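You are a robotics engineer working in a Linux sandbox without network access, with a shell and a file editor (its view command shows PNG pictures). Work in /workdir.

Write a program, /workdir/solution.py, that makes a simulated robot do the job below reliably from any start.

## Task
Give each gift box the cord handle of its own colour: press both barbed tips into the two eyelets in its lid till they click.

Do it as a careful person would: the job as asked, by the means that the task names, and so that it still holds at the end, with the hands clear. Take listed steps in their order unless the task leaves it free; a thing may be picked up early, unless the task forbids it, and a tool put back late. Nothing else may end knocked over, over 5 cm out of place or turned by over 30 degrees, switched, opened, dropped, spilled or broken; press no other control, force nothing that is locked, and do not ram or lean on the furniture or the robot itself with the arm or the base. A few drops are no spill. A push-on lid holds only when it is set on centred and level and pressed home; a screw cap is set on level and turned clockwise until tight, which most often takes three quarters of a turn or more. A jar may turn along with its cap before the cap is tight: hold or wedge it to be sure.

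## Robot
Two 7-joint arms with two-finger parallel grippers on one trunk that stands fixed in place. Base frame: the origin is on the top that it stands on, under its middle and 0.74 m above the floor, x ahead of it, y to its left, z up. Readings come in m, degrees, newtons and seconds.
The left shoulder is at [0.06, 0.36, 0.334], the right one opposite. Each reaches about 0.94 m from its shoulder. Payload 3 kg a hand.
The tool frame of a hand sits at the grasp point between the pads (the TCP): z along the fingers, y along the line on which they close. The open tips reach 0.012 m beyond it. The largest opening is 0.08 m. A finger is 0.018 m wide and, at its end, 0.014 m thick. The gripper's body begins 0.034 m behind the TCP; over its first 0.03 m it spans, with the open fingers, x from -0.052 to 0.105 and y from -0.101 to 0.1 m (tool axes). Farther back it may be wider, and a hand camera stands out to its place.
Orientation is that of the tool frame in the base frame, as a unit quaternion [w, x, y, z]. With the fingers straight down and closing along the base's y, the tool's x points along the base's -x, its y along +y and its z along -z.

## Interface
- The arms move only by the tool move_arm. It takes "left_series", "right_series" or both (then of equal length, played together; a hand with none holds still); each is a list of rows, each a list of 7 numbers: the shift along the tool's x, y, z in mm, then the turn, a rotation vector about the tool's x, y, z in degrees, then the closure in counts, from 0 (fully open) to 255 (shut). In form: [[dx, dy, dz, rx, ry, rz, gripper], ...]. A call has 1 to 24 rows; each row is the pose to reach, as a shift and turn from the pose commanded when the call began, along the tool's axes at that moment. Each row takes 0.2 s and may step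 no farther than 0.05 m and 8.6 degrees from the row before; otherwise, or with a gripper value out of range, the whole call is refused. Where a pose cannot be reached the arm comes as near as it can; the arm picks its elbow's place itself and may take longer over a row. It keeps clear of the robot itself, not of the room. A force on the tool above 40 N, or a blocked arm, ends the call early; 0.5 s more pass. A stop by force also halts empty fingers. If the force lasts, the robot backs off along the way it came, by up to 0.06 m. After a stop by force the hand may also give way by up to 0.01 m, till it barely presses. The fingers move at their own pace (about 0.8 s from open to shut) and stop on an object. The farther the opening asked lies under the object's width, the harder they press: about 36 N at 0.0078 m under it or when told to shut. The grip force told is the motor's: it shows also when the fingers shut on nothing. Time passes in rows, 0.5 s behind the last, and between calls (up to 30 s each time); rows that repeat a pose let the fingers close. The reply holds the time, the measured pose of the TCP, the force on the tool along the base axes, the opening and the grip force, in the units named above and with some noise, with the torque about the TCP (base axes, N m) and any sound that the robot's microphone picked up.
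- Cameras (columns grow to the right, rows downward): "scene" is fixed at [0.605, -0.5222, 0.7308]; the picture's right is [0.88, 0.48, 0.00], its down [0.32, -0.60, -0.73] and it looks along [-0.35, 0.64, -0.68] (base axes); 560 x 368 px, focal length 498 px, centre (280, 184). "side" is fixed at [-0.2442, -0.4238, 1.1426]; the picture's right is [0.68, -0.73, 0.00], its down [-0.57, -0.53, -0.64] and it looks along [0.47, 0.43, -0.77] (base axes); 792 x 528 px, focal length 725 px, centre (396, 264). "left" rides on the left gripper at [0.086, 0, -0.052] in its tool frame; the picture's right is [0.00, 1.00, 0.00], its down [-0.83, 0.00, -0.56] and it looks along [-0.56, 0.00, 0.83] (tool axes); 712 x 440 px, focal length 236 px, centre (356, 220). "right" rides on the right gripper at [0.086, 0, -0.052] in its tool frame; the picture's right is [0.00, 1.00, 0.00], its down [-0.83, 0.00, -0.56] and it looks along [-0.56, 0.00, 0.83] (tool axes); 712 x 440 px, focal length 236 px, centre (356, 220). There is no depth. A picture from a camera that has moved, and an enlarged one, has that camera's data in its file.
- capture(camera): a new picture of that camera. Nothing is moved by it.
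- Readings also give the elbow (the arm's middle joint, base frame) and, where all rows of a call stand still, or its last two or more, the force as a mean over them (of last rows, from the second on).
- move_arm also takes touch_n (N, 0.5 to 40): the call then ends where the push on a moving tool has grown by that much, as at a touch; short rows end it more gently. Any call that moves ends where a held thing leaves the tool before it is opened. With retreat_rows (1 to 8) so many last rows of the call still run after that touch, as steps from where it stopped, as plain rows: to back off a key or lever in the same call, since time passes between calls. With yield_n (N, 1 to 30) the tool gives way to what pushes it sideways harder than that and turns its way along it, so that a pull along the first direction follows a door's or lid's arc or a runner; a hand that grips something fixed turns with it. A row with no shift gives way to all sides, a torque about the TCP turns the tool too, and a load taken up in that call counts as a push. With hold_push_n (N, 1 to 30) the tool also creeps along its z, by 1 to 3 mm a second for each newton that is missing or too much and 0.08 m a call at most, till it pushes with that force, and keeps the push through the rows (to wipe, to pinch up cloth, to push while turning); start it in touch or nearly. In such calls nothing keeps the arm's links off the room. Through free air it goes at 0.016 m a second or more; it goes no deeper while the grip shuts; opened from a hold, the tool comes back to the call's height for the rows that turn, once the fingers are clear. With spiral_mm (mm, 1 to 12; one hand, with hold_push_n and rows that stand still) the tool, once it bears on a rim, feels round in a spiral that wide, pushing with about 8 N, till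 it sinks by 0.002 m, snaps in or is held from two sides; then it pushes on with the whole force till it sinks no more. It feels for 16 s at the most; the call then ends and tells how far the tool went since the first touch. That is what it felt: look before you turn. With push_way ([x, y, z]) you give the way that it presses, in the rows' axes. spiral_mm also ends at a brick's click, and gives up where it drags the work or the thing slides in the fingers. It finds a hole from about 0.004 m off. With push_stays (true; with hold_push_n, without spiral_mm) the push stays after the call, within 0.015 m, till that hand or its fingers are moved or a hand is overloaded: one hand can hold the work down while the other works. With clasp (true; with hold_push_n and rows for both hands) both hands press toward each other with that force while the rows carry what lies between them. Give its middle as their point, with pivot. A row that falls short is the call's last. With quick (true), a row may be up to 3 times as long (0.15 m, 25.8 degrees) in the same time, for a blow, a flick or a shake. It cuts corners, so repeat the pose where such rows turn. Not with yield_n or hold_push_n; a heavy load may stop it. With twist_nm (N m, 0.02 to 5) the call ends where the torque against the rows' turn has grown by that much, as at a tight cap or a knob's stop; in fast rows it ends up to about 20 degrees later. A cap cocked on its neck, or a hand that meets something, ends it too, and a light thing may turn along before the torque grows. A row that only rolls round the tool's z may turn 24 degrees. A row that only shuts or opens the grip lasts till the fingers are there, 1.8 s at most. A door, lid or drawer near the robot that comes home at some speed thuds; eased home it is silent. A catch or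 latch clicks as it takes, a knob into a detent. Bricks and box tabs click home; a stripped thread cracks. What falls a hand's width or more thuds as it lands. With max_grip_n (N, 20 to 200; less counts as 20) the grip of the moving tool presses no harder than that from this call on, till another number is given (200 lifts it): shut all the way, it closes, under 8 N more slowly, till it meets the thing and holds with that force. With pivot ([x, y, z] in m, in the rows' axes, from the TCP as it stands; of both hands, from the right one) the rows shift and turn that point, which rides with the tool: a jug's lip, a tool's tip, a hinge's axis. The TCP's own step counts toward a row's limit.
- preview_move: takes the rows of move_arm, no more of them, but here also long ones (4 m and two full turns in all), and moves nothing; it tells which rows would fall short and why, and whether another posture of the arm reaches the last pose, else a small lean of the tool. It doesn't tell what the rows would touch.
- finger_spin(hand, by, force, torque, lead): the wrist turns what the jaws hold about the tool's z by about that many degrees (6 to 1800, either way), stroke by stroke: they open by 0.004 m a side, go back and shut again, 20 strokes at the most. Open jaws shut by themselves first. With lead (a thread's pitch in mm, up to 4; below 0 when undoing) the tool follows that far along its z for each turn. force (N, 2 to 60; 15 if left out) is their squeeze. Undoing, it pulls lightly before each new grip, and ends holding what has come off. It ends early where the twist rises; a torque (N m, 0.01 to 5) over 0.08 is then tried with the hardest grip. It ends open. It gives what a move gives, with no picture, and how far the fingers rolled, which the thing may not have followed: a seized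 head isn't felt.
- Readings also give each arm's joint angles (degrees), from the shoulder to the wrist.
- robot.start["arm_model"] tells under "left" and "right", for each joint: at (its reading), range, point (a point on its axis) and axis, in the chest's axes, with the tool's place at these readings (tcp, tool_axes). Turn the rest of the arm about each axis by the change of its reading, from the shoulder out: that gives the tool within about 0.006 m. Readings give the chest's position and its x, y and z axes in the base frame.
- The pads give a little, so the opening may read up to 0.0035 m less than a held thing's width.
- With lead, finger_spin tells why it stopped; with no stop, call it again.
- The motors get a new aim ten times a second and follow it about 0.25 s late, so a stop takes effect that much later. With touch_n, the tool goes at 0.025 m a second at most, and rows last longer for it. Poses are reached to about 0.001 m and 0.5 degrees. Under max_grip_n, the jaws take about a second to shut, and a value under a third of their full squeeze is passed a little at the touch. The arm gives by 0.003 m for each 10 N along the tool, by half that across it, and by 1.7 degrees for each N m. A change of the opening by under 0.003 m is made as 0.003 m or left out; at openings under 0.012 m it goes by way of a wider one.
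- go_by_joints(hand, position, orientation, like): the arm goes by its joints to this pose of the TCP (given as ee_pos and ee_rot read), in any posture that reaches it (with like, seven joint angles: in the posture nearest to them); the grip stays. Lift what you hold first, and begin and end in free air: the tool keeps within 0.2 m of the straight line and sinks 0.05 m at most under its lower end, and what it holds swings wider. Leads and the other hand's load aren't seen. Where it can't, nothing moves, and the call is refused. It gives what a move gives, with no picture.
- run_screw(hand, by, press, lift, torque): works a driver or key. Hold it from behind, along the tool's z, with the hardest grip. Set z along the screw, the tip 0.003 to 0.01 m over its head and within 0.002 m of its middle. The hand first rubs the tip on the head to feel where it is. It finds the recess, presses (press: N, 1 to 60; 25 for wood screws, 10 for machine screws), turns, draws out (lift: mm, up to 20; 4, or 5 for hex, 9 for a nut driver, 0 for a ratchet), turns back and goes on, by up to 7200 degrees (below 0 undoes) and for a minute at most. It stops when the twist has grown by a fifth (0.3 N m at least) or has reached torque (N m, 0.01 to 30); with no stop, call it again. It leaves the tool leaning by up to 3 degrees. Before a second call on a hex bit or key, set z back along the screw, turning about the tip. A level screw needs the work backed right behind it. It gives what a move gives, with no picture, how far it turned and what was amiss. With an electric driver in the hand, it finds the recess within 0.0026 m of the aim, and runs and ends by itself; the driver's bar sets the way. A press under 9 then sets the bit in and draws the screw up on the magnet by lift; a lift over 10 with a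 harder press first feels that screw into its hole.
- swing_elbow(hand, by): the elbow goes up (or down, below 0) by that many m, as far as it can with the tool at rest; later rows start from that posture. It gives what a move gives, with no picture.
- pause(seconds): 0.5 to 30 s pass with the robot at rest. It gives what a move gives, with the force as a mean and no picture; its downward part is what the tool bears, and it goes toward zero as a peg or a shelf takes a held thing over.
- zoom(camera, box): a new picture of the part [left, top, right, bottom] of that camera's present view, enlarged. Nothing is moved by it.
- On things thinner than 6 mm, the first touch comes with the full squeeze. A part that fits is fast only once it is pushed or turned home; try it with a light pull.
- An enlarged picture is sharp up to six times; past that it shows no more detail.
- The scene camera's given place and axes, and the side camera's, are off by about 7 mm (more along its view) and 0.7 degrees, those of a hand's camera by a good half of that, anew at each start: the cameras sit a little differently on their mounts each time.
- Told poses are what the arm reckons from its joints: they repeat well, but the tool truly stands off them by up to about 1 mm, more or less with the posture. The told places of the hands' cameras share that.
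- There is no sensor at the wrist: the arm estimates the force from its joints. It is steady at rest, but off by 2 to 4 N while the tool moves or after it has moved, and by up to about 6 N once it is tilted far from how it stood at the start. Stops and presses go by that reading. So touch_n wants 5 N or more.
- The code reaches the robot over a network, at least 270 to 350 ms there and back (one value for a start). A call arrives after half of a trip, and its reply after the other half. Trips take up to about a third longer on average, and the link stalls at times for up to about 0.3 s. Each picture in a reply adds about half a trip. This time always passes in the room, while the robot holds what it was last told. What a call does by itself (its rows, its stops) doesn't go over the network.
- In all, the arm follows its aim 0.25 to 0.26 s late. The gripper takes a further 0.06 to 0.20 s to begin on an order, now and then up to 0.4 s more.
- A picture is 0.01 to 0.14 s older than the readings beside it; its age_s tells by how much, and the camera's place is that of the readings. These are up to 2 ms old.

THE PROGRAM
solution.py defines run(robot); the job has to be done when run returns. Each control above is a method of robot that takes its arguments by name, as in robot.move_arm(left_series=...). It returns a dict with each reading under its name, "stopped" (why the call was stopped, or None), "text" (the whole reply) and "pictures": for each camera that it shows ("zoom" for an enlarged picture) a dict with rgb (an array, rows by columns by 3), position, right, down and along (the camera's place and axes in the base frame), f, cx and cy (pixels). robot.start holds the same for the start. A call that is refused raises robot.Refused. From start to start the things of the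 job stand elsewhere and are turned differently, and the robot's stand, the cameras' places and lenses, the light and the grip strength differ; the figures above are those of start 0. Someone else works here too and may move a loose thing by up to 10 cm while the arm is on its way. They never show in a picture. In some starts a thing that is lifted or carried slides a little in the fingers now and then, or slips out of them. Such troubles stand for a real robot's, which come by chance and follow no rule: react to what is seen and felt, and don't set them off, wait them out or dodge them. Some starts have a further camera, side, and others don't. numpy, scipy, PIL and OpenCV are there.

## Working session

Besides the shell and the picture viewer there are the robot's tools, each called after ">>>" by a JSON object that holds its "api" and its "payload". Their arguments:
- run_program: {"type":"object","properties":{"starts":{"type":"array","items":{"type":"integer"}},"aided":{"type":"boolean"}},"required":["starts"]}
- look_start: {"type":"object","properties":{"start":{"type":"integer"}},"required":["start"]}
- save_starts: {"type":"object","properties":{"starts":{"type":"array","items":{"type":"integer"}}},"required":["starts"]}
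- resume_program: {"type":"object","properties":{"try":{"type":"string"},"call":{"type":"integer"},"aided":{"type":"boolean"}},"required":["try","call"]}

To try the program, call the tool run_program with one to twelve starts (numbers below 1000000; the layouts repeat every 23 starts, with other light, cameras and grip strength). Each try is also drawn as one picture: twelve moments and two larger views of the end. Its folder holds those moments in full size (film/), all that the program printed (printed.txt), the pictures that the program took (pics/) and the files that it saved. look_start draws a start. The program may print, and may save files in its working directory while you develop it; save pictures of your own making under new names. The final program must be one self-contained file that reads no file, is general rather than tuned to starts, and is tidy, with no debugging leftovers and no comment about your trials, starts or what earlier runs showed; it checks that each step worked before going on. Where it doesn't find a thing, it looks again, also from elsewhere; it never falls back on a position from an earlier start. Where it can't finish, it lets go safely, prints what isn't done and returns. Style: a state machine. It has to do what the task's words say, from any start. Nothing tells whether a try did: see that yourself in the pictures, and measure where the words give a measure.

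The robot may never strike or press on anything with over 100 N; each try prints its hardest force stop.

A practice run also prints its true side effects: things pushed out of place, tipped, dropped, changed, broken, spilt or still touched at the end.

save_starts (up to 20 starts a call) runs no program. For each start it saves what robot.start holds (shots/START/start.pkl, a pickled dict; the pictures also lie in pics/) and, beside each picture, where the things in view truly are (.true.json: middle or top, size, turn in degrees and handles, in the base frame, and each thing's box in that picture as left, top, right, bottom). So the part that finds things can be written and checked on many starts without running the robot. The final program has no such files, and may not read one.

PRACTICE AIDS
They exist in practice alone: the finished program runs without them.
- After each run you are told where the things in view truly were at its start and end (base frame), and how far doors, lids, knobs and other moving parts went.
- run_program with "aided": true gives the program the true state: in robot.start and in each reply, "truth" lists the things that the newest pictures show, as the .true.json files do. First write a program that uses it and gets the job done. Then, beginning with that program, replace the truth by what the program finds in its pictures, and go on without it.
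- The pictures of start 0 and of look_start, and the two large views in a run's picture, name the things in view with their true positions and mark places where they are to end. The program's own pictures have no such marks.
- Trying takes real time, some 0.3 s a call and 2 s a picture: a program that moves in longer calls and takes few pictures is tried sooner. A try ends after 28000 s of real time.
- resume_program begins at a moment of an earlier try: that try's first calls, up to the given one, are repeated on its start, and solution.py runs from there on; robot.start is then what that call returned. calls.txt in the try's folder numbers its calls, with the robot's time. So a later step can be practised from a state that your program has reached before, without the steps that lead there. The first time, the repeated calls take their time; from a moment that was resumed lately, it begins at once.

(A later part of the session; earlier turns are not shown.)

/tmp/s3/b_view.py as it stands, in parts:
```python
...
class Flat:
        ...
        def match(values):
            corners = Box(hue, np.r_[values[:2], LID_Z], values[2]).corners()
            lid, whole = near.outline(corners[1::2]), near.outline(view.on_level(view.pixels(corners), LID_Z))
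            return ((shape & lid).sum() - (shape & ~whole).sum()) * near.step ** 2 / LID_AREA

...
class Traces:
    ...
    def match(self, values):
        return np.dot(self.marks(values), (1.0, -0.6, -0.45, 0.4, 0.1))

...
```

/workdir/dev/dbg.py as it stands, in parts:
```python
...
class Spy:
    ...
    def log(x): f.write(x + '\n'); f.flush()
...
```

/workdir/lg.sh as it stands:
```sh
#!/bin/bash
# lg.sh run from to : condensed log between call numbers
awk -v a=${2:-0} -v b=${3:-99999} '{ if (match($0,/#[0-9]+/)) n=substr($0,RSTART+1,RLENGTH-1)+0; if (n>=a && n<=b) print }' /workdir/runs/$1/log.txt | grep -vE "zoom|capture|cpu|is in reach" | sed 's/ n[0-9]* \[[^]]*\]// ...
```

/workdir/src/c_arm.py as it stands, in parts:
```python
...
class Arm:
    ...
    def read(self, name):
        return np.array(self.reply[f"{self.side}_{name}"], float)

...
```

View /tmp/m.png

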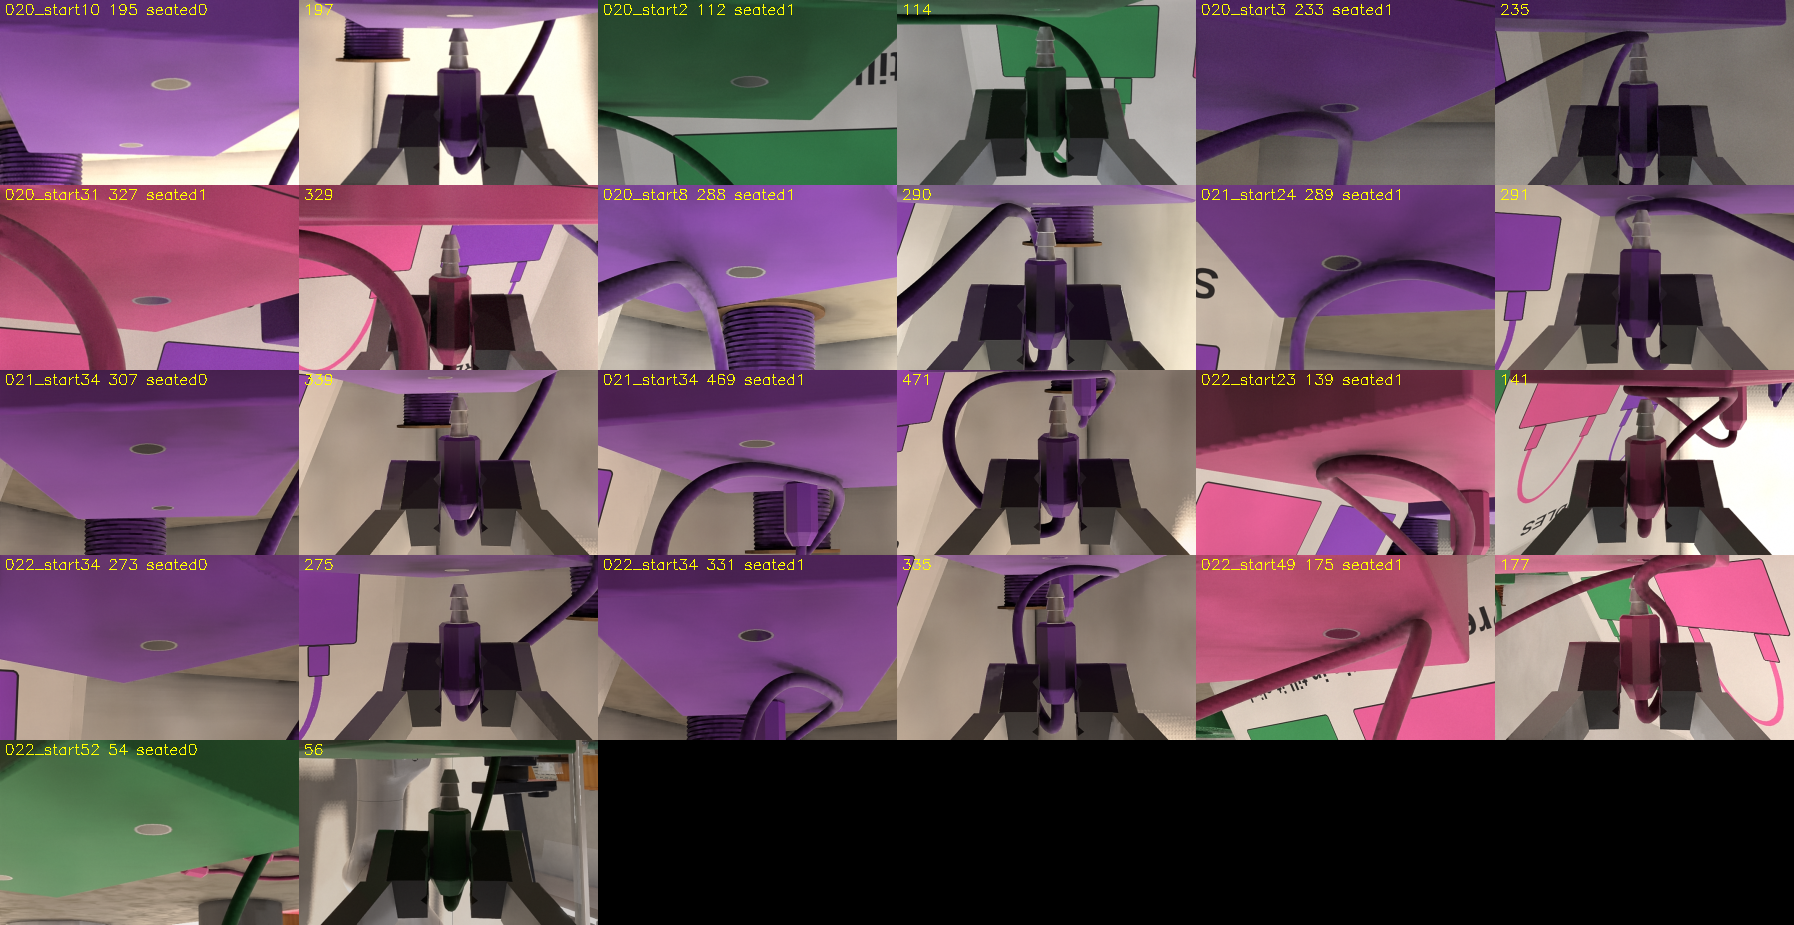

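```bash
cd /workdir && ./lg.sh 022_start77 288 308 220 | sed 's/q \[[^]]*\]//'; ./lg.sh 022_start77 316 335 220| sed 's/q \[[^]]*\]//'
```

```text
 #288 491.1 move_arm r -> [0.2242 0.1218 0.0146] F [2.9 1.1 0.4] w 0.0281 
grasp @491.1 #288
 #289 492.9 move_arm r -> [0.2242 0.1217 0.0146] F [2.9 1.1 0.4] w 0.0113 
 #290 494.1 move_arm r -> [0.2247 0.1218 0.0495] F [ 0.8 1.4 -1. ] w 0.0113 
 hold [31.8114 0. 0.5893] -14.1 -> [31.088 -0.075 -0.3206] -14.1
carry @494.1 #291
 #292 496.7 move_arm r -> [0.2243 0.1222 0.1307] F [-0.4 0.3 -2.2] w 0.0113 
 hold [31.088 -0.075 -0.3206] -14.1 -> [31.4324 -0.15 0.1241] -14.1
 plan right hue -79 cost 2.7 first [ 0.225 0.124 0.14 43.696 14. ] last [ 0.225 0.124 0.015 43.696 14. ] about 
lay_down @496.7 #293
 #294 502.3 go_by_joints r -> [0.226 0.127 0.1457] F [ 0.3 0. -1.2] w 0.0111 
 #295 504.7 go_by_joints r -> [0.2279 0.131 0.1199] F [-0.5 -0.6 -0.7] w 0.0111 
 #297 506.6 move_arm r -> [0.2276 0.1314 0.04 ] F [-1.3 -2. 0.8] w 0.0111 
 #298 508.4 move_arm r -> [0.2271 0.1311 0.0166] F [ 0.2 -1. 4.5] w 0.0111 
 plan right hue -79 cost 9.5 first [ 0.228 0.131 0.12 540. -7.94 ] last [ 0.23 0.131 0.14 540. -43. ] about 
regrip @508.4 #298
 #299 510.0 move_arm r -> [0.2271 0.1314 0.0167] F [-0.3 -1.3 4.6] w 0.0181 
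 #300 511.9 move_arm r -> [0.2298 0.1323 0.0176] F [0.5 0.4 8.2] w 0.0181 
grasp @511.9 #300
 #301 513.7 move_arm r -> [0.2298 0.133 0.0178] F [-0.3 0.8 9.2] w 0.0019 
let_go @513.7 #301
 #302 516.3 move_arm r -> [0.2287 0.1336 0.0189] F [-0.3 1.3 -0.6] w 0.0275 
 #303 518.3 move_arm r -> [0.1901 0.1312 0.0833] F [ 1. -0.5 -1.1] w 0.0278 
 #304 519.9 move_arm r -> [0.1893 0.131 0.1998] F [ 1.1 -1.1 -1.1] w 0.0278 
survey @519.9 #304
 #305 go_by_joints REFUSED it found no way there; nothing moved
 #306 522.0 go_by_joints r -> [ 0.4508 -0.1264 0.4757] F [0. 1.2 0. ] w 0.0278 
 #307 523.9 go_by_joints r -> [ 0.2988 -0.36 0.6859] F [ 0.3 0.2 -0.2] w 0.0278 
 #308 526.9 go_by_joints r -> [ 0.3631 -0.0002 0.4215] F [ 0.9 -1.2 -0.7] w 0.0278 
 #317 538.4 move_arm r -> [0.2367 0.138 0.0146] F [-0.5 0.5 0.6] w 0.0278 
grasp @538.4 #317
 #318 540.2 move_arm r -> [0.2367 0.138 0.0148] F [0.9 1.1 0.7] w 0.0111 
 #319 541.5 move_arm r -> [0.2366 0.1381 0.0494] F [ 0.8 -0.8 -1.4] w 0.0111 
 hold [28.3993 -0. 15.7104] 13.8 -> [29.2987 -1.35 16.7752] 13.8
carry @541.5 #320
 #321 544.0 move_arm r -> [0.2365 0.138 0.13 ] F [ 0.5 -0.3 -1.3] w 0.0111 
 hold [29.2987 -1.35 16.7752] 13.8 -> [29.352 -1.2 16.8365] 13.8
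 plan right hue -79 cost 1.9 first [ 0.237 0.138 0.14 147.008 -14. ] last [ 0.237 0.138 0.015 147.008 -14. ] about 
lay_down @544.0 #322
 #323 550.6 go_by_joints r -> [0.2087 0.1755 0.1203] F [ 0. 0.3 -1.3] w 0.0108 
 #325 552.5 move_arm r -> [0.2086 0.1752 0.0414] F [-0.1 -0.6 0.5] w 0.0108 
 #326 554.2 move_arm r -> [0.2087 0.1751 0.0174] F [ 1.7 -0.9 2.7] w 0.0108 
 plan right hue -79 cost 9.4 first [ 0.209 0.175 0.12 230. -13.768] last [ 0.209 0.177 0.14 230. -43. ] about 
regrip @554.2 #326
 #327 556.2 move_arm r -> [0.2087 0.175 0.0173] F [ 1.4 -1.4 3.5] w 0.0178 
 #328 558.1 move_arm r -> [0.2089 0.1774 0.0178] F [ 2.1 -1.7 7.7] w 0.0178 
grasp @558.1 #328
 #329 559.6 move_arm r -> [0.2083 0.1781 0.0183] F [-1. -0.9 9.2] w 0.0022 
let_go @559.6 #329
 #330 562.3 move_arm r -> [0.2081 0.1778 0.0189] F [0.5 0.7 0.9] w 0.0281 
 #331 564.3 move_arm r -> [0.1818 0.147 0.0843] F [ 1.9 -1.5 -1.7] w 0.0281 
 #332 565.9 move_arm r -> [0.1822 0.1469 0.2002] F [ 0.6 -0.2 -0.8] w 0.0281 
survey @565.9 #332
 #333 569.7 go_by_joints r -> [0.3633 0.0004 0.4218] F [ 0.5 -0.8 -0.9] w 0.0281 
 boxes -79 [0.3521 0.2503] 84.5 [1 0] m5; -22 [0.3463 0.0855] 90.4 [1 1] m2; 130 [ 0.3267 -0.054 ] 93.6 [1 1] m1
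 tips -79 [0.227 0.201 0.006] 20 s0.99 c0
choose @569.7 #334
 plan left hue -79 cost 4.4 first [ 0.209 0.195 0.14 200.237 -14. ] last [ 0.209 0.195 0.015 200.237 -14. ] about 
approach @569.7 #334
 #335 573.2 go_by_joints r -> [ 0.2993 -0.3602 0.6856] F [-0.2 -1.3 -0.7] w 0.0281 
choose @573.2 #335
 plan right hue -79 cost 6.3 first [ 0.209 0.195 0.14 20.237 -28. ] last [ 0.209 0.195 0.016 20.237 -28. ] about 
approach @573.2 #335
```

```bash
cd /workdir && python - <<'E'
import re,glob
for d in sorted(glob.glob('/workdir/runs/022_*')):
    L=open(d+'/log.txt').read().split('\n')
    H=[i for i,l in enumerate(L) if re.match(r'[a-z_]+ @',l)]
    for a,b in zip(H,H[1:]):
        s,t=L[a].split()[0],L[b].split()[0]
        if (s=='approach' and t!='grasp') or (s=='carry' and t=='carry') or (s in('locate_eyelet','line_up','aim') and t=='carry'):
            print('==',d[-7:],s,t)
            for l in L[a-2:b]:
                if 'zoom' in l or 'capture' in l or 'cpu' in l: continue
                print(re.sub(r' +',' ',re.sub(r'F \[[^\]]*\] w \S+','',l))[:260])
E
```

```text
== start23 approach let_go
 plan right hue -78 cost 5.4 first [ 0.298 0.223 0.14 5.016 -36. ] last [ 0.298 0.223 0.016 5.016 -36. ] about 
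approach @265.7 #155
 #156 274.2 go_by_joints r like [50. 40. 12. 90. 22. 73. 45.] -> [0.2976 0.223 0.1397] q [49. 40. 13. 90. 22. 73. 45.]
 #157 274.2 preview_move r every row is in reach
 #158 275.6 move_arm r n1 [ -8.6 -0.1 10.7 -0.1 0.2 0. 165.8] -> [0.2986 0.2231 0.1264] q [49. 42. 13. 90. 22. 72. 45.]
 #161 278.2 move_arm r n3 [-43.5 -0.3 61.6 -0.5 -0.1 0.6 165.8] -> [0.2978 0.2228 0.0511] q [50. 49. 13. 88. 22. 66. 43.]
 #163 281.1 move_arm r n2 [-20.6 -0.4 28.4 0.1 -0.3 -0.1 165.8] -> [0.2982 0.2225 0.0252] q [50. 52. 13. 88. 22. 63. 42.] STOPPED stopped in row 2 (right hand): the force on the tool changed by as much as was asked; the commanded pose now lies on the row's lin
== start34 carry carry
 hold [16.0125 0. 28.2222] 43.0 -> [15.9176 -0.345 28.106 ] 43.0
carry @438.4 #247
 #248 442.2 move_arm r n9 [ 197.2 -1.8 -211.8 -0.3 0. -0.2 255. ] -> [0.3287 0.0643 0.3406] q [ 65. -9. 5. 133. -49. 61. -70.]
 hold [15.9176 -0.345 28.106 ] 43.0 -> [16.0913 -0.015 28.3192] 43.0
 #250 448.7 go_by_joints r like [125. -8. -56. 129. -9. 44. 5.] -> [0.2622 0.1516 0.3198] q [118. -6. -49. 129. -7. 44. 3.]
 plan right hue -70 cost 3.0 first [ 0.262 0.151 0.32 70. 11.966] last [ 0.42 0.141 0.146 70. 46.966] about 0
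== start50 carry carry
 hold [16.1097 0. 28.3843] 43.1 -> [15.8561 0.0975 28.075 ] 43.1
carry @258.5 #134
 #135 262.4 move_arm l n9 [ 198.4 0.3 -211.9 0.1 0. 0. 255. ] -> [0.2639 0.0702 0.3404] q [ 83. -30. -7. 150. -45. 80. -56.]
 hold [15.8561 0.0975 28.075 ] 43.1 -> [15.9587 0.435 28.201 ] 43.1
 #137 268.4 go_by_joints l like [141. -6. -72. 126. -4. 45. -13.] -> [ 0.2595 -0.1669 0.3207] q [136. -5. -66. 126. -2. 45. -15.]
 plan left hue -17 cost 6.7 first [ 0.26 -0.166 0.32 -85. 11.867] last [ 0.396 -0.073 0.145 -50. 46.867] about 0
== start50 carry carry
 plan left hue -17 cost 6.7 first [ 0.26 -0.166 0.32 -85. 11.867] last [ 0.396 -0.073 0.145 -50. 46.867] about 0
carry @268.4 #137
 #138 269.4 move_arm l n1 [ -3.9 -0.1 -18.9 -0.2 -0. 0. 255. ] -> [ 0.2599 -0.1663 0.3394] q [134. -7. -64. 124. -5. 48. -13.]
 hold [15.9587 0.435 28.201 ] 43.1 -> [16.097 0.7725 28.3705] 43.1
 #140 276.3 go_by_joints l like [ 40. -7. 16. 103. -35. 64. 33.] -> [ 0.4577 -0.0881 0.5562] q [ 42. -7. 14. 103. -36. 63. 34.]
 #141 279.6 go_by_joints l like [ -4. 54. 96. 112. -66. 79. 79.] -> [ 0.2708 -0.1973 0.3202] q [ -5. 50. 94. 112. -63. 76. 78.]
 plan left hue -17 cost 12.0 first [ 0.27 -0.197 0.32 -30. 11.867] last [ 0.384 -0.088 0.146 -30. 46.867] about 0
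== start51 approach choose
 plan right hue -28 cost 7.8 first [ 0.259 0.328 0.34 190.54 24. ] last [ 0.259 0.328 0.016 190.54 24. ] about 
approach @390.3 #225
 #226 399.7 go_by_joints l like [ 0. -40. 0. 100. 0. 120. 0.] -> [0.2993 0.3603 0.6853] q [ 0. -40. -0. 100. 0. 120. 0.]
== start51 approach choose
 plan right hue -28 cost 11.1 first [ 0.259 0.328 0.34 190.54 24. ] last [ 0.259 0.328 0.016 190.54 24. ] about 
approach @399.7 #226
== start55 approach choose
 plan right hue 136 cost 4.6 first [ 0.217 0.111 0.34 149.635 -36. ] last [ 0.217 0.111 0.016 149.635 -36. ] about 
approach @189.4 #111
 #112 202.3 go_by_joints r like [ 83. -1. 1. 120. -33. 79. -55.] -> [0.2171 0.1107 0.3397] q [ 62. -1. 22. 120. -33. 79. -55.]
 #113 202.3 preview_move r right hand would fall short: row 1, 2, 3 (row 1: the arm would meet the other arm; short by 0.069 m and 0.0 degrees; another posture of the arm reaches the last pose)
== start77 approach choose
 plan left hue -79 cost 4.4 first [ 0.209 0.195 0.14 200.237 -14. ] last [ 0.209 0.195 0.015 200.237 -14. ] about 
approach @569.7 #334
 #335 573.2 go_by_joints r like [ 0. -40. 0. 100. 0. 120. 0.] -> [ 0.2993 -0.3602 0.6856] q [ -0. -40. 0. 100. -0. 120. -0.]
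```

```bash
cd /workdir && ls && wc -l src/*.py && cat build.sh && cat src/a_head.py && cat dev/ed.py
```

```text
build.sh
dev
lg.sh
montage.py
mp.py
pics
runs
shots
solution.py
src
start0
  175 src/a_head.py
  372 src/b_view.py
  200 src/c_arm.py
  460 src/d_world.py
  453 src/e_job.py
 1660 total
#!/bin/bash
cd /workdir; cat src/a_head.py src/b_view.py src/c_arm.py src/d_world.py src/e_job.py > solution.py
if [ "$1" != final ]; then cat dev/dbg.py >> solution.py; fi
if [ -f "$1" ]; then cat $1 >> solution.py; fi
python -m py_compile solution.py && rm -rf __pycache__ && wc -l solution.py
"""Give each gift box the cord handle of its own colour.

A tip is taken off the table with leaning fingers, turned barb-down and pressed
into an eyelet till it clicks. While the first tip is carried to its box, the
second is laid out on the table where a hand can take it next.

Lengths are in m and angles in degrees. A hand pose is (x, y, z, heading, tilt).
"""
from dataclasses import dataclass, field, replace
from itertools import product, takewhile

import cv2
import numpy as np
from scipy.ndimage import gaussian_filter1d, map_coordinates
from scipy.optimize import least_squares, minimize
from scipy.spatial.transform import Rotation

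# The things.
USUAL_BOXES = 3
BOX_HALF = np.array([0.060, 0.0375, 0.030])
LID_Z = 0.0605
LID_AREA = 4 * BOX_HALF[0] * BOX_HALF[1]
EYELET_GAP = 0.072
EYELET_RADIUS = 0.0035
SLEEVE_LENGTH = 0.024
SLEEVE_RADIUS = 0.0063
BARB_LENGTH = 0.012
TIP_LENGTH = SLEEVE_LENGTH + BARB_LENGTH
CORD_LENGTH = 0.21
# A tip's outline: how far behind the nose, and how far from the axis.
TIP_PROFILE = np.array([(0, 0), (0, 1.55), (4, 2.9), (4, 2.2), (8, 2.9), (8, 2.2), (12, 2.9),
                        (12, 5.15), (13, 6.0), (31.1, 6.0), (36.15, 3.05), (36.15, 0)]) / 1000

# The robot.
POLE = ((0.0, 0.0, 0.1), (-0.17, 0.0, 0.8), 0.03)
LINK_RADIUS = 0.065
CAMERA_AT = np.array([0.086, 0.0, -0.052])
CAMERA_AXES = np.array([[0.0, 1.0, 0.0], [-0.827, 0.0, -0.562], [-0.562, 0.0, 0.827]]).T
SIDE_GIVE = 0.0001  # m per N
PARK_JOINTS = np.array([0.0, -40.0, 0.0, 100.0, 0.0, 120.0, 0.0])

# The method.
GRIP_BACK = 0.019
HEEL_BACK = 0.088
OPENING = 0.028
CAGE = 0.018
CARRY_Z = 0.34
LAY_OUT = 0.165
TRAIL = 0.18
HOVER = 0.028
AIM_HEIGHT = 0.005
BARB_UP = 22.0
SLANTS = (43.0, 50.0, 36.0)
PRESS_HEADINGS = np.arange(-150.0, 151.0, 10.0)
# While the second tip lands: how far out from the eyelet, how high, how much more upright and how far swung the hand is.
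LAY_OUT_PATH = ((0.175, 0.32, 35, 1.0), (0.175, 0.245, 30, 1.0), (0.12, 0.17, 15, 0.6), (0.06, 0.125, 5, 0.2))
# Camera places for a view of the table; distance, heading and tilt for views of the eyelets.
VIEWPOINTS = ((0.30, 0.0, 0.50), (0.24, 0.2, 0.40), (0.24, -0.2, 0.40), (0.42, 0.15, 0.42), (0.42, -0.15, 0.42))
CALIBRATION_VIEWS = ((0.2, 0.0, 15.0), (0.27, 55.0, -15.0), (0.2, 0.0, -25.0), (0.27, -55.0, -15.0))
# Where to feel for an eyelet, try after try: ahead of and to the left of where it was seen.
SEARCH = 0.0024 * np.array([(0, 0), (0, 0), (-1, 0), (1, 0), (-2, 0), (2, 0),
                            (-0.5, 0.8), (0.5, -0.8), (0.5, 0.8), (-0.5, -0.8)])
DETOUR_COST = 3.0
PATIENCE = 16
MOST_FAULTS = 5

UP = np.array([0.0, 0.0, 1.0])
SIDE = np.array([0.0, 1.0, 0.0])
LEVEL = np.array([1.0, 1.0, 0.0])


# ---------------------------------------------------------------- geometry

def heading(angle):
    """Level unit vector(s) at this angle from the base's x."""
    a = np.radians(angle)
    return np.stack([np.cos(a), np.sin(a), np.zeros_like(a)], -1)


def bearing(vector):
    return float(np.degrees(np.arctan2(vector[1], vector[0])))


def length(vector):
    return np.sqrt(np.einsum("...i,...i", vector, vector))


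def unit(vector):
    return vector / length(vector)[..., None]


def wrap(angle):
    return (angle + 180.0) % 360.0 - 180.0


def lean(angle, tilt):
    """Tool axes with the fingers leaning from straight down toward a heading, the camera behind them."""
    ahead, side = heading(angle), heading(np.add(angle, 90.0))
    t = np.radians(tilt)[..., None]
    x = -np.cos(t) * ahead - np.sin(t) * UP
    z = np.sin(t) * ahead - np.cos(t) * UP
    return np.stack([x, np.broadcast_to(side, x.shape), z], -1)


def frames(poses):
    poses = np.asarray(poses, float)
    return poses[..., :3], lean(poses[..., 3], poses[..., 4])


def pose_with(tool_point, place, angle, tilt):
    """The pose that brings a point of the tool frame to a place."""
    return np.r_[place - lean(angle, tilt) @ tool_point, angle, tilt]


def raised(pose, by):
    return pose + np.r_[0.0, 0.0, by, 0.0, 0.0]


def at_height(pose, z):
    return raised(pose, z - pose[2])


def backed_off(pose):
    """The pose drawn back along the fingers and a little up."""
    return pose + np.r_[0.025 * UP - 0.06 * lean(*pose[3:])[:, 2], 0.0, 0.0]


def looking_at(target, distance, angle, tilt):
    """The pose that has the target in the middle of the hand camera's picture."""
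    return pose_with(CAMERA_AT + distance * CAMERA_AXES[:, 2], target, angle, tilt)


def spin_of(turns):
    """The rotation vectors of rotation matrices, in radians."""
    sine = (turns[..., [2, 0, 1], [1, 2, 0]] - turns[..., [1, 2, 0], [2, 0, 1]]) / 2
    size = length(sine) + 1e-12
    return sine * (np.arctan2(size, (np.einsum("...ii", turns) - 1) / 2) / size)[..., None]


def block_distance(points, centre, angle, half):
    x, y, z = np.moveaxis(points - centre, -1, 0)
    cos, sin = np.cos(np.radians(angle)), np.sin(np.radians(angle))
    out = np.abs([cos * x + sin * y, cos * y - sin * x, z]) - np.reshape(half, (3,) + (1,) * x.ndim)
    return np.sqrt((np.maximum(out, 0.0) ** 2).sum(0)) + np.minimum(out.max(0), 0.0)


def rod_distance(points, start, end, radius):
    offset, way = points - np.asarray(start, float), np.subtract(end, start)
    along, size = offset @ way, way @ way + 1e-12
    share = np.clip(along / size, 0.0, 1.0)
    return np.sqrt(np.abs(np.einsum("...i,...i", offset, offset) + share * (share * size - 2 * along))) - radius


def block_skin(low, high, spacing=21.0):
    """Points all over a block's faces, as spheres of no radius."""
    ticks = [np.linspace(a, b, int(np.ceil((b - a) / spacing)) + 1) for a, b in zip(low, high)]
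    grid = np.array(list(product(*ticks)))
    skin = grid[((grid == low) | (grid == high)).any(1)]
    return np.c_[skin, np.zeros(len(skin))]


def hand_spheres():
    """The hand, its camera and the wrist as (x, y, z, radius) in the tool frame; the fingers are apart."""
    body = [block_skin((-17, -102, -60), (17, 102, -34)), block_skin((-28, -102, -110), (28, 102, -70)),
            block_skin((-52, -17, -83), (-30, 17, -45)), block_skin((75, -14, -84), (110, 14, -49)),
            [(x, 0, -105 + 0.4 * x, 8) for x in (40, 55, 70)],
            [(0, 0, z, 48) for z in (-130, -165, -200, -235)],
            [(0, y, -145, 25) for y in (-70, 70)]]
    gap = OPENING * 500
    fingers = [(x, side * (gap + y), z, 0) for x in (-9, 9) for side in (-1, 1)
               for y, z in ((0, 12), (14, 12), (14, -6), (26, -24))]
    return np.vstack(body) / 1000, np.array(fingers) / 1000


HAND_BODY, HAND_FINGERS = hand_spheres()
A,B,C,D,J=['/workdir/src/'+x+'.py' for x in('a_head','b_view','c_arm','d_world','e_job')]
def sub(f,a,b,c=1):
    s=open(f).read(); assert s.count(a)>=1,(f,a); open(f,'w').write(s.replace(a,b,c))
def fn(f,start,end,new):
    """replace from the line that starts with start up to (not including) end"""
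    s=open(f).read(); i=s.index(start); j=len(s) if end is None else s.index(end,i+1); open(f,'w').write(s[:i]+new+s[j:])
```

```bash
cd /workdir && cat src/e_job.py | sed -n 1,420p
```

```text
# ---------------------------------------------------------------- the job

class Job:
    """The state machine: each state is a method that returns the next one, or None at the end."""

    def __init__(self, robot):
        self.arms = [Arm(robot, side) for side in ("right", "left")]
        self.world = World()
        self.plan = None
        self.tip = None
        self.hold = None
        self.taken_at = None
        self.eyelet = None
        self.felt_lid = LID_Z
        self.tried = []
        self.refused = []
        self.misses = 0
        self.reseats = 0

    @property
    def box(self):
        return self.tip.box

    @property
    def open_boxes(self):
        return [box for box in self.world.boxes if box.empty and box.mishaps < PATIENCE]

    # Moves and looks that several states use.

    def rise(self, z):
        if self.arm.place[2] < z - 0.005:
            self.arm.follow([at_height(self.arm.pose, z)])

    def travel(self, joints, load=None):
        """Bring the working arm to a posture; tell whether it got there."""
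        self.arm.parked = False
        for attempt in range(4):
            ways = routes(self.world, self.arm, self.arm.joints, joints, load)
            if not ways and load is None:
                self.rise(min(self.arm.place[2] + 0.1, 0.45))
            elif ways and all(self.arm.swing_to(stop) for stop in ways[attempt % len(ways)][1]):
                return True
            elif not ways or self.arm.reply.get("stopped"):
                break
        return False

    def park(self):
        if not self.arm.parked:
            self.rise(0.2)
            self.arm.parked = self.travel(PARK_JOINTS)

    def work_with(self, arm):
        if arm is not self.arm:
            self.park()
            self.arm = arm

    def go_to_any(self, poses):
        """Bring the empty hand to the easiest of these poses; the earlier ones are preferred."""
        plans = rate(self.world, self.arm, [([pose], 0.3 * k, None) for k, pose in enumerate(poses)])
        plans = easiest(replace(plan, cost=plan.cost + effort(self.arm.joints, plan.joints[0])) for plan in plans)
        return any(self.travel(plan.joints[0]) for plan in plans[:2])

    def overview(self, x, y, z):
        """A view of the table from a camera place high over it, or None."""
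        if self.go_to_any([pose_with(CAMERA_AT, np.array([x, y, z]), angle, -20.0) for angle in (0.0, 15.0, -15.0)]):
            return self.arm.look(np.array([x - 0.02, y, 0.0]), 0.61 * z)
        return None

    def boxes_moved(self, view):
        """Put each box where the view shows it; tell whether one was far from where it was thought to be."""
        moved = False
        for box in self.world.boxes:
            seen = find_box(view, box.hue, self.world.chart_foot + 0.02)
            if seen is None:
                continue
            turn = wrap(2 * (seen.angle - box.angle)) / 2
            seen.angle, seen.seated = box.angle + turn, box.seated
            far = length(seen.middle - box.middle) > 0.014 or abs(turn) > 10.0
            if far and (settle_on_eyelets(view, seen, 0.014) or not box.empty):
                box.middle, box.angle, moved = seen.middle, seen.angle, True
        return moved

    def find_tip_again(self, radius):
        """Look closely where the chosen tip was; tell whether it is still about there."""
        old = self.tip
        traces = Traces(self.arm.look(old.middle, radius), self.box, self.world.boxes, old.middle, radius, radius / 110)
        tip = traces.tip_near(np.r_[old.front[:2], old.angle])
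        if tip.score < 0.6 or tip.is_apart_from(old) or abs(wrap(tip.angle - old.angle)) > 20.0:
            return False
        self.tip = tip
        return True

    def see_hold(self):
        """How the tip sits between the fingers, or None if it isn't seen there."""
        arm = self.arm
        return fit_hold(arm.look(arm.place + arm.turn @ self.hold.middle, 0.028), arm.place, arm.turn, self.hold)

    def still_held(self):
        """Check that the tip is in the fingers, and note how it sits there now."""
        if self.arm.holds:
            self.hold = self.see_hold() or replace(self.hold, is_seen=False)
        return self.arm.holds

    def over_eyelet(self, height):
        """The pose that has the nose so high over the place that is to be tried."""
        angle, off = self.plan.poses[-3, 3], SEARCH[self.misses]
        shift = off[0] * heading(angle) + off[1] * heading(angle + 90.0) + height * UP
        return self.hold.upright(self.eyelet + shift, angle)

    def is_free(self, pose):
        return np.isfinite(self.world.hand_cost(self.arm, *frames([pose]), slack=0.003)[0])

    def has_room(self, poses, slack=0.0):
        """Whether the arm, from the posture that it has now, keeps off its limits and the room on this way."""
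        arm = self.arm
        return np.isfinite(rehearse(self.world, arm, arm.joints[None], np.array([[arm.pose, *poses]]), slack)[1][0])

    def set_out(self, plan, load=None):
        """Go to a plan's first pose; tell whether the rest of it can be followed from there."""
        rest = plan.poses[1:]
        return self.travel(plan.joints[0], load) and self.has_room(rest, 0.004) and self.arm.reaches(rest)

    def glide(self, poses, **options):
        """Go through the poses for as long as there is room for the arm; tell whether the last was reached."""
        return all(self.has_room([pose], 0.012) and self.arm.follow([pose], **options) for pose in poses)

    def sight_eyelet(self, view):
        """Note where a view shows the eyelet, at the height that the lid is taken to have."""
        seen = find_eyelet(view, self.eyelet, 0.008)
        self.eyelet = self.eyelet if seen is None else seen

    def untried(self, plans):
        return [plan for plan in plans if not any(plan.is_like(old) for old in self.refused)]

    def another_way(self):
        self.refused.append(self.plan)
        return self.carry

    def mishap(self, state):
        self.box.mishaps += 1
        return state

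    def set_down(self, regrip):
        """Lay the held tip on the table, or else as low as the hand can go; tell the plan that was followed."""
        world, arm, box = self.world, self.arm, self.box
        self.rise(0.13 if any(box.seated) else CARRY_Z)
        self.refused = []
        plans = plan_lay_down(world, self.arms, arm, self.hold, box, regrip)
        plans += plan_put_back(world, arm, self.taken_at, box)
        while arm.holds and len(self.refused) < 4:
            plan = next(iter(reached_from(world, arm.joints, self.untried(plans), box, 34)), None)
            if plan is None:
                break
            if self.set_out(plan, box) and self.glide(plan.poses[1:-3], stride=0.025):
                arm.follow(plan.poses[-3:-2], touch_n=10.0)
                return plan
            self.refused.append(plan)
        lower = list(takewhile(self.is_free, (at_height(arm.pose, z) for z in np.arange(arm.place[2], 0.04, -0.01))))
        if arm.holds and lower:
            arm.follow(lower[-1:], touch_n=10.0)
        return None

    # The states.

    def start(self):
        """Take both hands up and out of the way."""
        for arm in self.arms:
            arm.set_opening(OPENING)
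            arm.follow([at_height(arm.pose, 0.45) - [0.06, 0, 0, 0, 0]])
        for self.arm in self.arms[::-1]:
            self.park()
        return self.find_boxes

    def find_boxes(self):
        """Find the boxes by their colours and their eyelets."""
        world = self.world
        for place in VIEWPOINTS:
            view = self.overview(*place)
            for hue in [] if view is None else vivid_hues(view):
                box = find_box(view, hue, 1.0) if all(abs(wrap(hue - box.hue)) > 25 for box in world.boxes) else None
                if box and settle_on_eyelets(view, box, 0.016):
                    world.boxes.append(box)
            if len(world.boxes) >= USUAL_BOXES:
                break
        if not world.boxes:
            return self.finish
        world.chart_foot = max(box.corners()[:, 0].max() for box in world.boxes)
        return self.calibrate

    def calibrate(self):
        """Find how each hand's camera sits on its mount, from views of the eyelets."""
        for arm in self.arms:
            self.work_with(arm)
            for _ in range(3):
                view = self.overview(*VIEWPOINTS[0])
                if view is None:
                    continue
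                self.boxes_moved(view)
                views, middle = [view], np.mean([box.middle for box in self.world.boxes], 0)
                for far, angle, tilt in CALIBRATION_VIEWS:
                    if self.go_to_any([looking_at(middle, far + more, angle + turn, tilt)
                                       for more, turn in product((0.0, 0.04), (0.0, 10.0, -10.0))]):
                        views.append(arm.look())
                mount = fit_mount(views, np.array([box.eyelet(which) for box in self.world.boxes for which in (0, 1)]))
                if mount is not None:
                    arm.mount = mount
                    break
        return self.survey

    def survey(self):
        """See where the boxes stand and the loose tips lie now."""
        world = self.world
        if not self.open_boxes:
            return self.finish
        world.tips = []
        for place in VIEWPOINTS:
            view = self.overview(*place)
            if view is None:
                continue
            self.boxes_moved(view)
            for box in world.boxes:
                settle_on_eyelets(view, box, 0.012)
                traces = Traces(view, box, world.boxes, np.array([0.17, 0.0, 0.0]), 0.48, 0.0015)
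                known = [tip for tip in world.tips if tip.box is box]
                tips = [tip for tip in traces.tips() if tip.front[0] < world.chart_foot + 0.02
                        and all(tip.is_apart_from(other) for other in known)]
                world.tips += tips[:len(box.empty) - len(known)]
                if not known:
                    world.cords[box] = traces.places
            if all(any(tip.box is box for tip in world.tips) for box in self.open_boxes):
                break
        return self.choose

    def choose(self):
        """Pick a tip, a hand and a way to take it; a handle that is half in is preferred."""
        world, plans = self.world, []
        for box in self.open_boxes:
            tips = [tip for tip in world.tips if tip.box is box]
            plans += plan_handle(world, self.arms, box, tips) if tips else []
        costs = {tip: crowding(world, tip) - 4.0 * any(tip.box.seated) for tip in world.tips}
        for plan in plans:
            plan.cost += costs[plan.about] + 0.2 * (plan.arm is not self.arm)
            plan.cost += sum(0.5 + 3.0 * plan.is_like(old) for old in self.tried if not plan.about.is_apart_from(old.about))
        if plans:
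            self.plan = easiest(plans)[0]
            self.tip = self.plan.about
            return self.approach
        for box in self.open_boxes:
            box.mishaps += PATIENCE // 2
        self.work_with(self.arms[self.arm is self.arms[0]])
        return self.survey

    def approach(self):
        """Come down over the tip, checking on the way that it and the boxes are where they were."""
        plan, arm, first = self.plan, self.plan.arm, self.tip
        self.work_with(arm)
        self.tried.append(plan)
        if not (self.set_out(plan) and arm.follow(plan.poses[1:2])):
            return self.mishap(self.choose)
        if self.boxes_moved(arm.look()) or not self.find_tip_again(0.09):
            return self.mishap(self.survey)

        def grasp():
            return grasp_pose(self.tip, plan.poses[3, 3] + wrap(self.tip.angle - first.angle), plan.poses[3, 4])

        if not (self.is_free(grasp()) and self.glide([raised(grasp(), 0.035)]) and self.find_tip_again(0.05)):
            return self.mishap(self.let_go)
        arm.follow([raised(grasp(), 0.02), grasp()], touch_n=12.0)
        return self.grasp if length(arm.place - grasp()[:3]) < 0.005 else self.mishap(self.let_go)

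    def grasp(self):
        """Shut the fingers on the sleeve and lift it."""
        arm = self.arm
        arm.grip(0.0)
        if not arm.holds:
            return self.mishap(self.let_go)
        self.hold, self.taken_at, self.refused = Hold.of(self.tip, arm.place, arm.turn), arm.pose, []
        self.rise(0.05)
        return self.carry if self.still_held() else self.mishap(self.let_go)

    def carry(self):
        """Take the tip toward an eyelet, if it sits well in the fingers and there is a way."""
        world, arm, box = self.world, self.arm, self.box
        if arm.holds:
            self.rise(0.13 if any(box.seated) else CARRY_Z)
        if not self.still_held():
            return self.mishap(self.let_go)
        if box.mishaps >= PATIENCE or len(self.refused) > 3 or not (self.hold.is_seen or box.mishaps > 5):
            return self.put_away
        if not self.hold.is_fit_to_press:
            return self.lay_down
        if any(box.seated):
            plans = plan_last_eyelet(world, arm, self.hold, box)
        else:
            plans = plan_first_eyelet(world, arm, self.hold, box, lay_outs(world, self.arms, box))
        plans = reached_from(world, arm.joints, self.untried(plans), box, 10)
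        if not plans:
            return self.lay_down
        self.plan, self.misses, self.reseats = plans[0], 0, 0
        return self.locate_eyelet if self.set_out(self.plan, box) else self.another_way()

    def locate_eyelet(self):
        """Measure the eyelet with this hand's own camera on the way down, and bring the barb over it."""
        arm, box, which = self.arm, self.box, self.plan.about
        if not self.still_held():
            return self.mishap(self.let_go)
        if self.boxes_moved(arm.look()) or not self.hold.is_fit_to_press:
            return self.mishap(self.carry)
        way = list(self.plan.poses[1:-3])
        while way and not arm.sees(box.eyelet(which)):
            if not self.glide([way.pop(0)], stride=0.025):
                return self.another_way()
        view = arm.look(box.middle, 0.06)
        settle_on_eyelets(view, box, 0.012)
        self.eyelet = box.eyelet(which)
        self.sight_eyelet(view)
        return self.line_up if self.glide([*way, self.over_eyelet(HOVER)], stride=0.025) else self.another_way()

    def line_up(self):
        """From close by, correct the eyelet's place across the line of sight."""
        arm = self.arm
        if not self.still_held():
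            return self.mishap(self.let_go)
        seen, side = find_eyelet(arm.look(self.eyelet, 0.02), self.eyelet, 0.004), arm.turn[:, 1] * LEVEL
        if seen is not None and abs(side @ (seen - self.eyelet)) < 0.0017:
            self.eyelet = self.eyelet + side * (side @ (seen - self.eyelet))
        return self.aim if self.hold.is_seen else self.another_way()

    def aim(self):
        """Set the barb upright just over the eyelet, anew for as long as it shifts in the fingers."""
        for _ in range(4):
            before, seat = self.hold, self.over_eyelet(-BARB_LENGTH)
            if not (before.is_fit_to_press and self.is_free(seat)):
                return self.mishap(self.carry)
            if not (self.has_room([seat], 0.008) and self.arm.follow([self.over_eyelet(AIM_HEIGHT)], stride=0.012)):
                break
            if not self.still_held():
                return self.mishap(self.let_go)
            if self.hold.is_like(before):
                return self.press
        return self.another_way()

    def press(self):
        """Push down in short steps till the barb clicks.

        The arm's give tells how hard it bears. The lid stops the barb dead; in the eyelet it sinks on under the load.
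        """
        arm = self.arm
        top, at_rest = arm.place[2], arm.read("wrist_force")
        height = top + (arm.turn @ self.hold.nose)[2] - self.eyelet[2]
        asked, gone, give, sunk, inside = 0.0, 0.0, 0.0, 0.0, False
        for step in (0.006, *[0.002] * 3, *[0.003] * 6):
            free = arm.nudge(SIDE_GIVE * (arm.read("wrist_force") - at_rest) * LEVEL * inside - step * UP)
            advance = top - arm.place[2] - gone
            sunk += advance * (give > 0.001)
            asked, gone, give = asked + step, gone + advance, give + step - advance
            inside = gone - height > (0.001 if sunk > 0.0008 else 0.0055)
            if "snap" in arm.reply["text"]:
                arm.nudge(-0.0025 * UP)
                arm.nudge(max(asked + 0.0015 - (top - arm.place[2]), 0.0) * UP)
                self.box.seated[self.plan.about] = True
                return self.let_go
            if not free or give > (0.0075 + 0.001 * self.reseats if inside else 0.0034) or gone - height > 0.015:
                break
        if inside and give > 0.002 and self.reseats < 3 and arm.holds:
            arm.nudge((give - 0.001) * UP)
            return self.reseat
        arm.nudge((asked + max(AIM_HEIGHT - height, 0.0)) * UP)
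        self.misses += 1
        self.felt_lid = self.eyelet[2] + height - gone
        if inside or self.misses == len(SEARCH) or abs(self.felt_lid - LID_Z) > 0.0055:
            return self.mishap(self.put_away)
        return self.look_again if self.misses == 1 else self.aim

    def look_again(self):
        """After a miss, measure the eyelet anew from straight above, at the height where the lid was felt."""
        self.eyelet = np.r_[self.eyelet[:2], self.felt_lid]
        if self.glide([self.over_eyelet(0.06)], stride=0.02):
            self.sight_eyelet(self.arm.look(self.eyelet, 0.03))
        return self.line_up if self.glide([self.over_eyelet(HOVER)], stride=0.02) else self.another_way()

    def reseat(self):
        """With the barb part way in, let the tip stand free, and take hold of it as it stands."""
        arm = self.arm
        self.reseats += 1
        arm.grip(CAGE)
        standing = self.see_hold()
        if standing is not None:
            self.eyelet = self.eyelet + arm.turn[:, 1] * LEVEL * (standing.nose[1] - self.hold.nose[1])
        arm.follow([self.over_eyelet(-0.007)], stride=0.012)
        arm.grip(0.0)
        return self.press if arm.holds else self.mishap(self.let_go)

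    def lay_down(self):
        """Lay the tip flat where the fingers can take a better hold of it."""
        self.plan = self.set_down(regrip=True)
        return self.mishap(self.regrip if self.plan and self.plan.about and self.arm.holds else self.let_go)

    def put_away(self):
        """Lay the tip flat in order to look at everything anew."""
        self.set_down(regrip=False)
        return self.mishap(self.let_go)

    def regrip(self):
        """With the tip lying between them, open the fingers a little and lean them toward its barb."""
        arm, take = self.arm, self.plan.poses[-2]
        self.tip = self.plan.about
        arm.grip(CAGE)
        arm.follow([raised(take, 0.002), take], touch_n=12.0)
        return self.grasp if length(arm.place - take[:3]) < 0.005 else self.let_go

    def let_go(self):
        """Open the fingers and draw the hand back along them, then up."""
        arm = self.arm
        arm.grip(OPENING)
        if arm.place[2] < 0.12 and self.is_free(backed_off(arm.pose)):
            arm.follow([backed_off(arm.pose)], stride=0.015)
```

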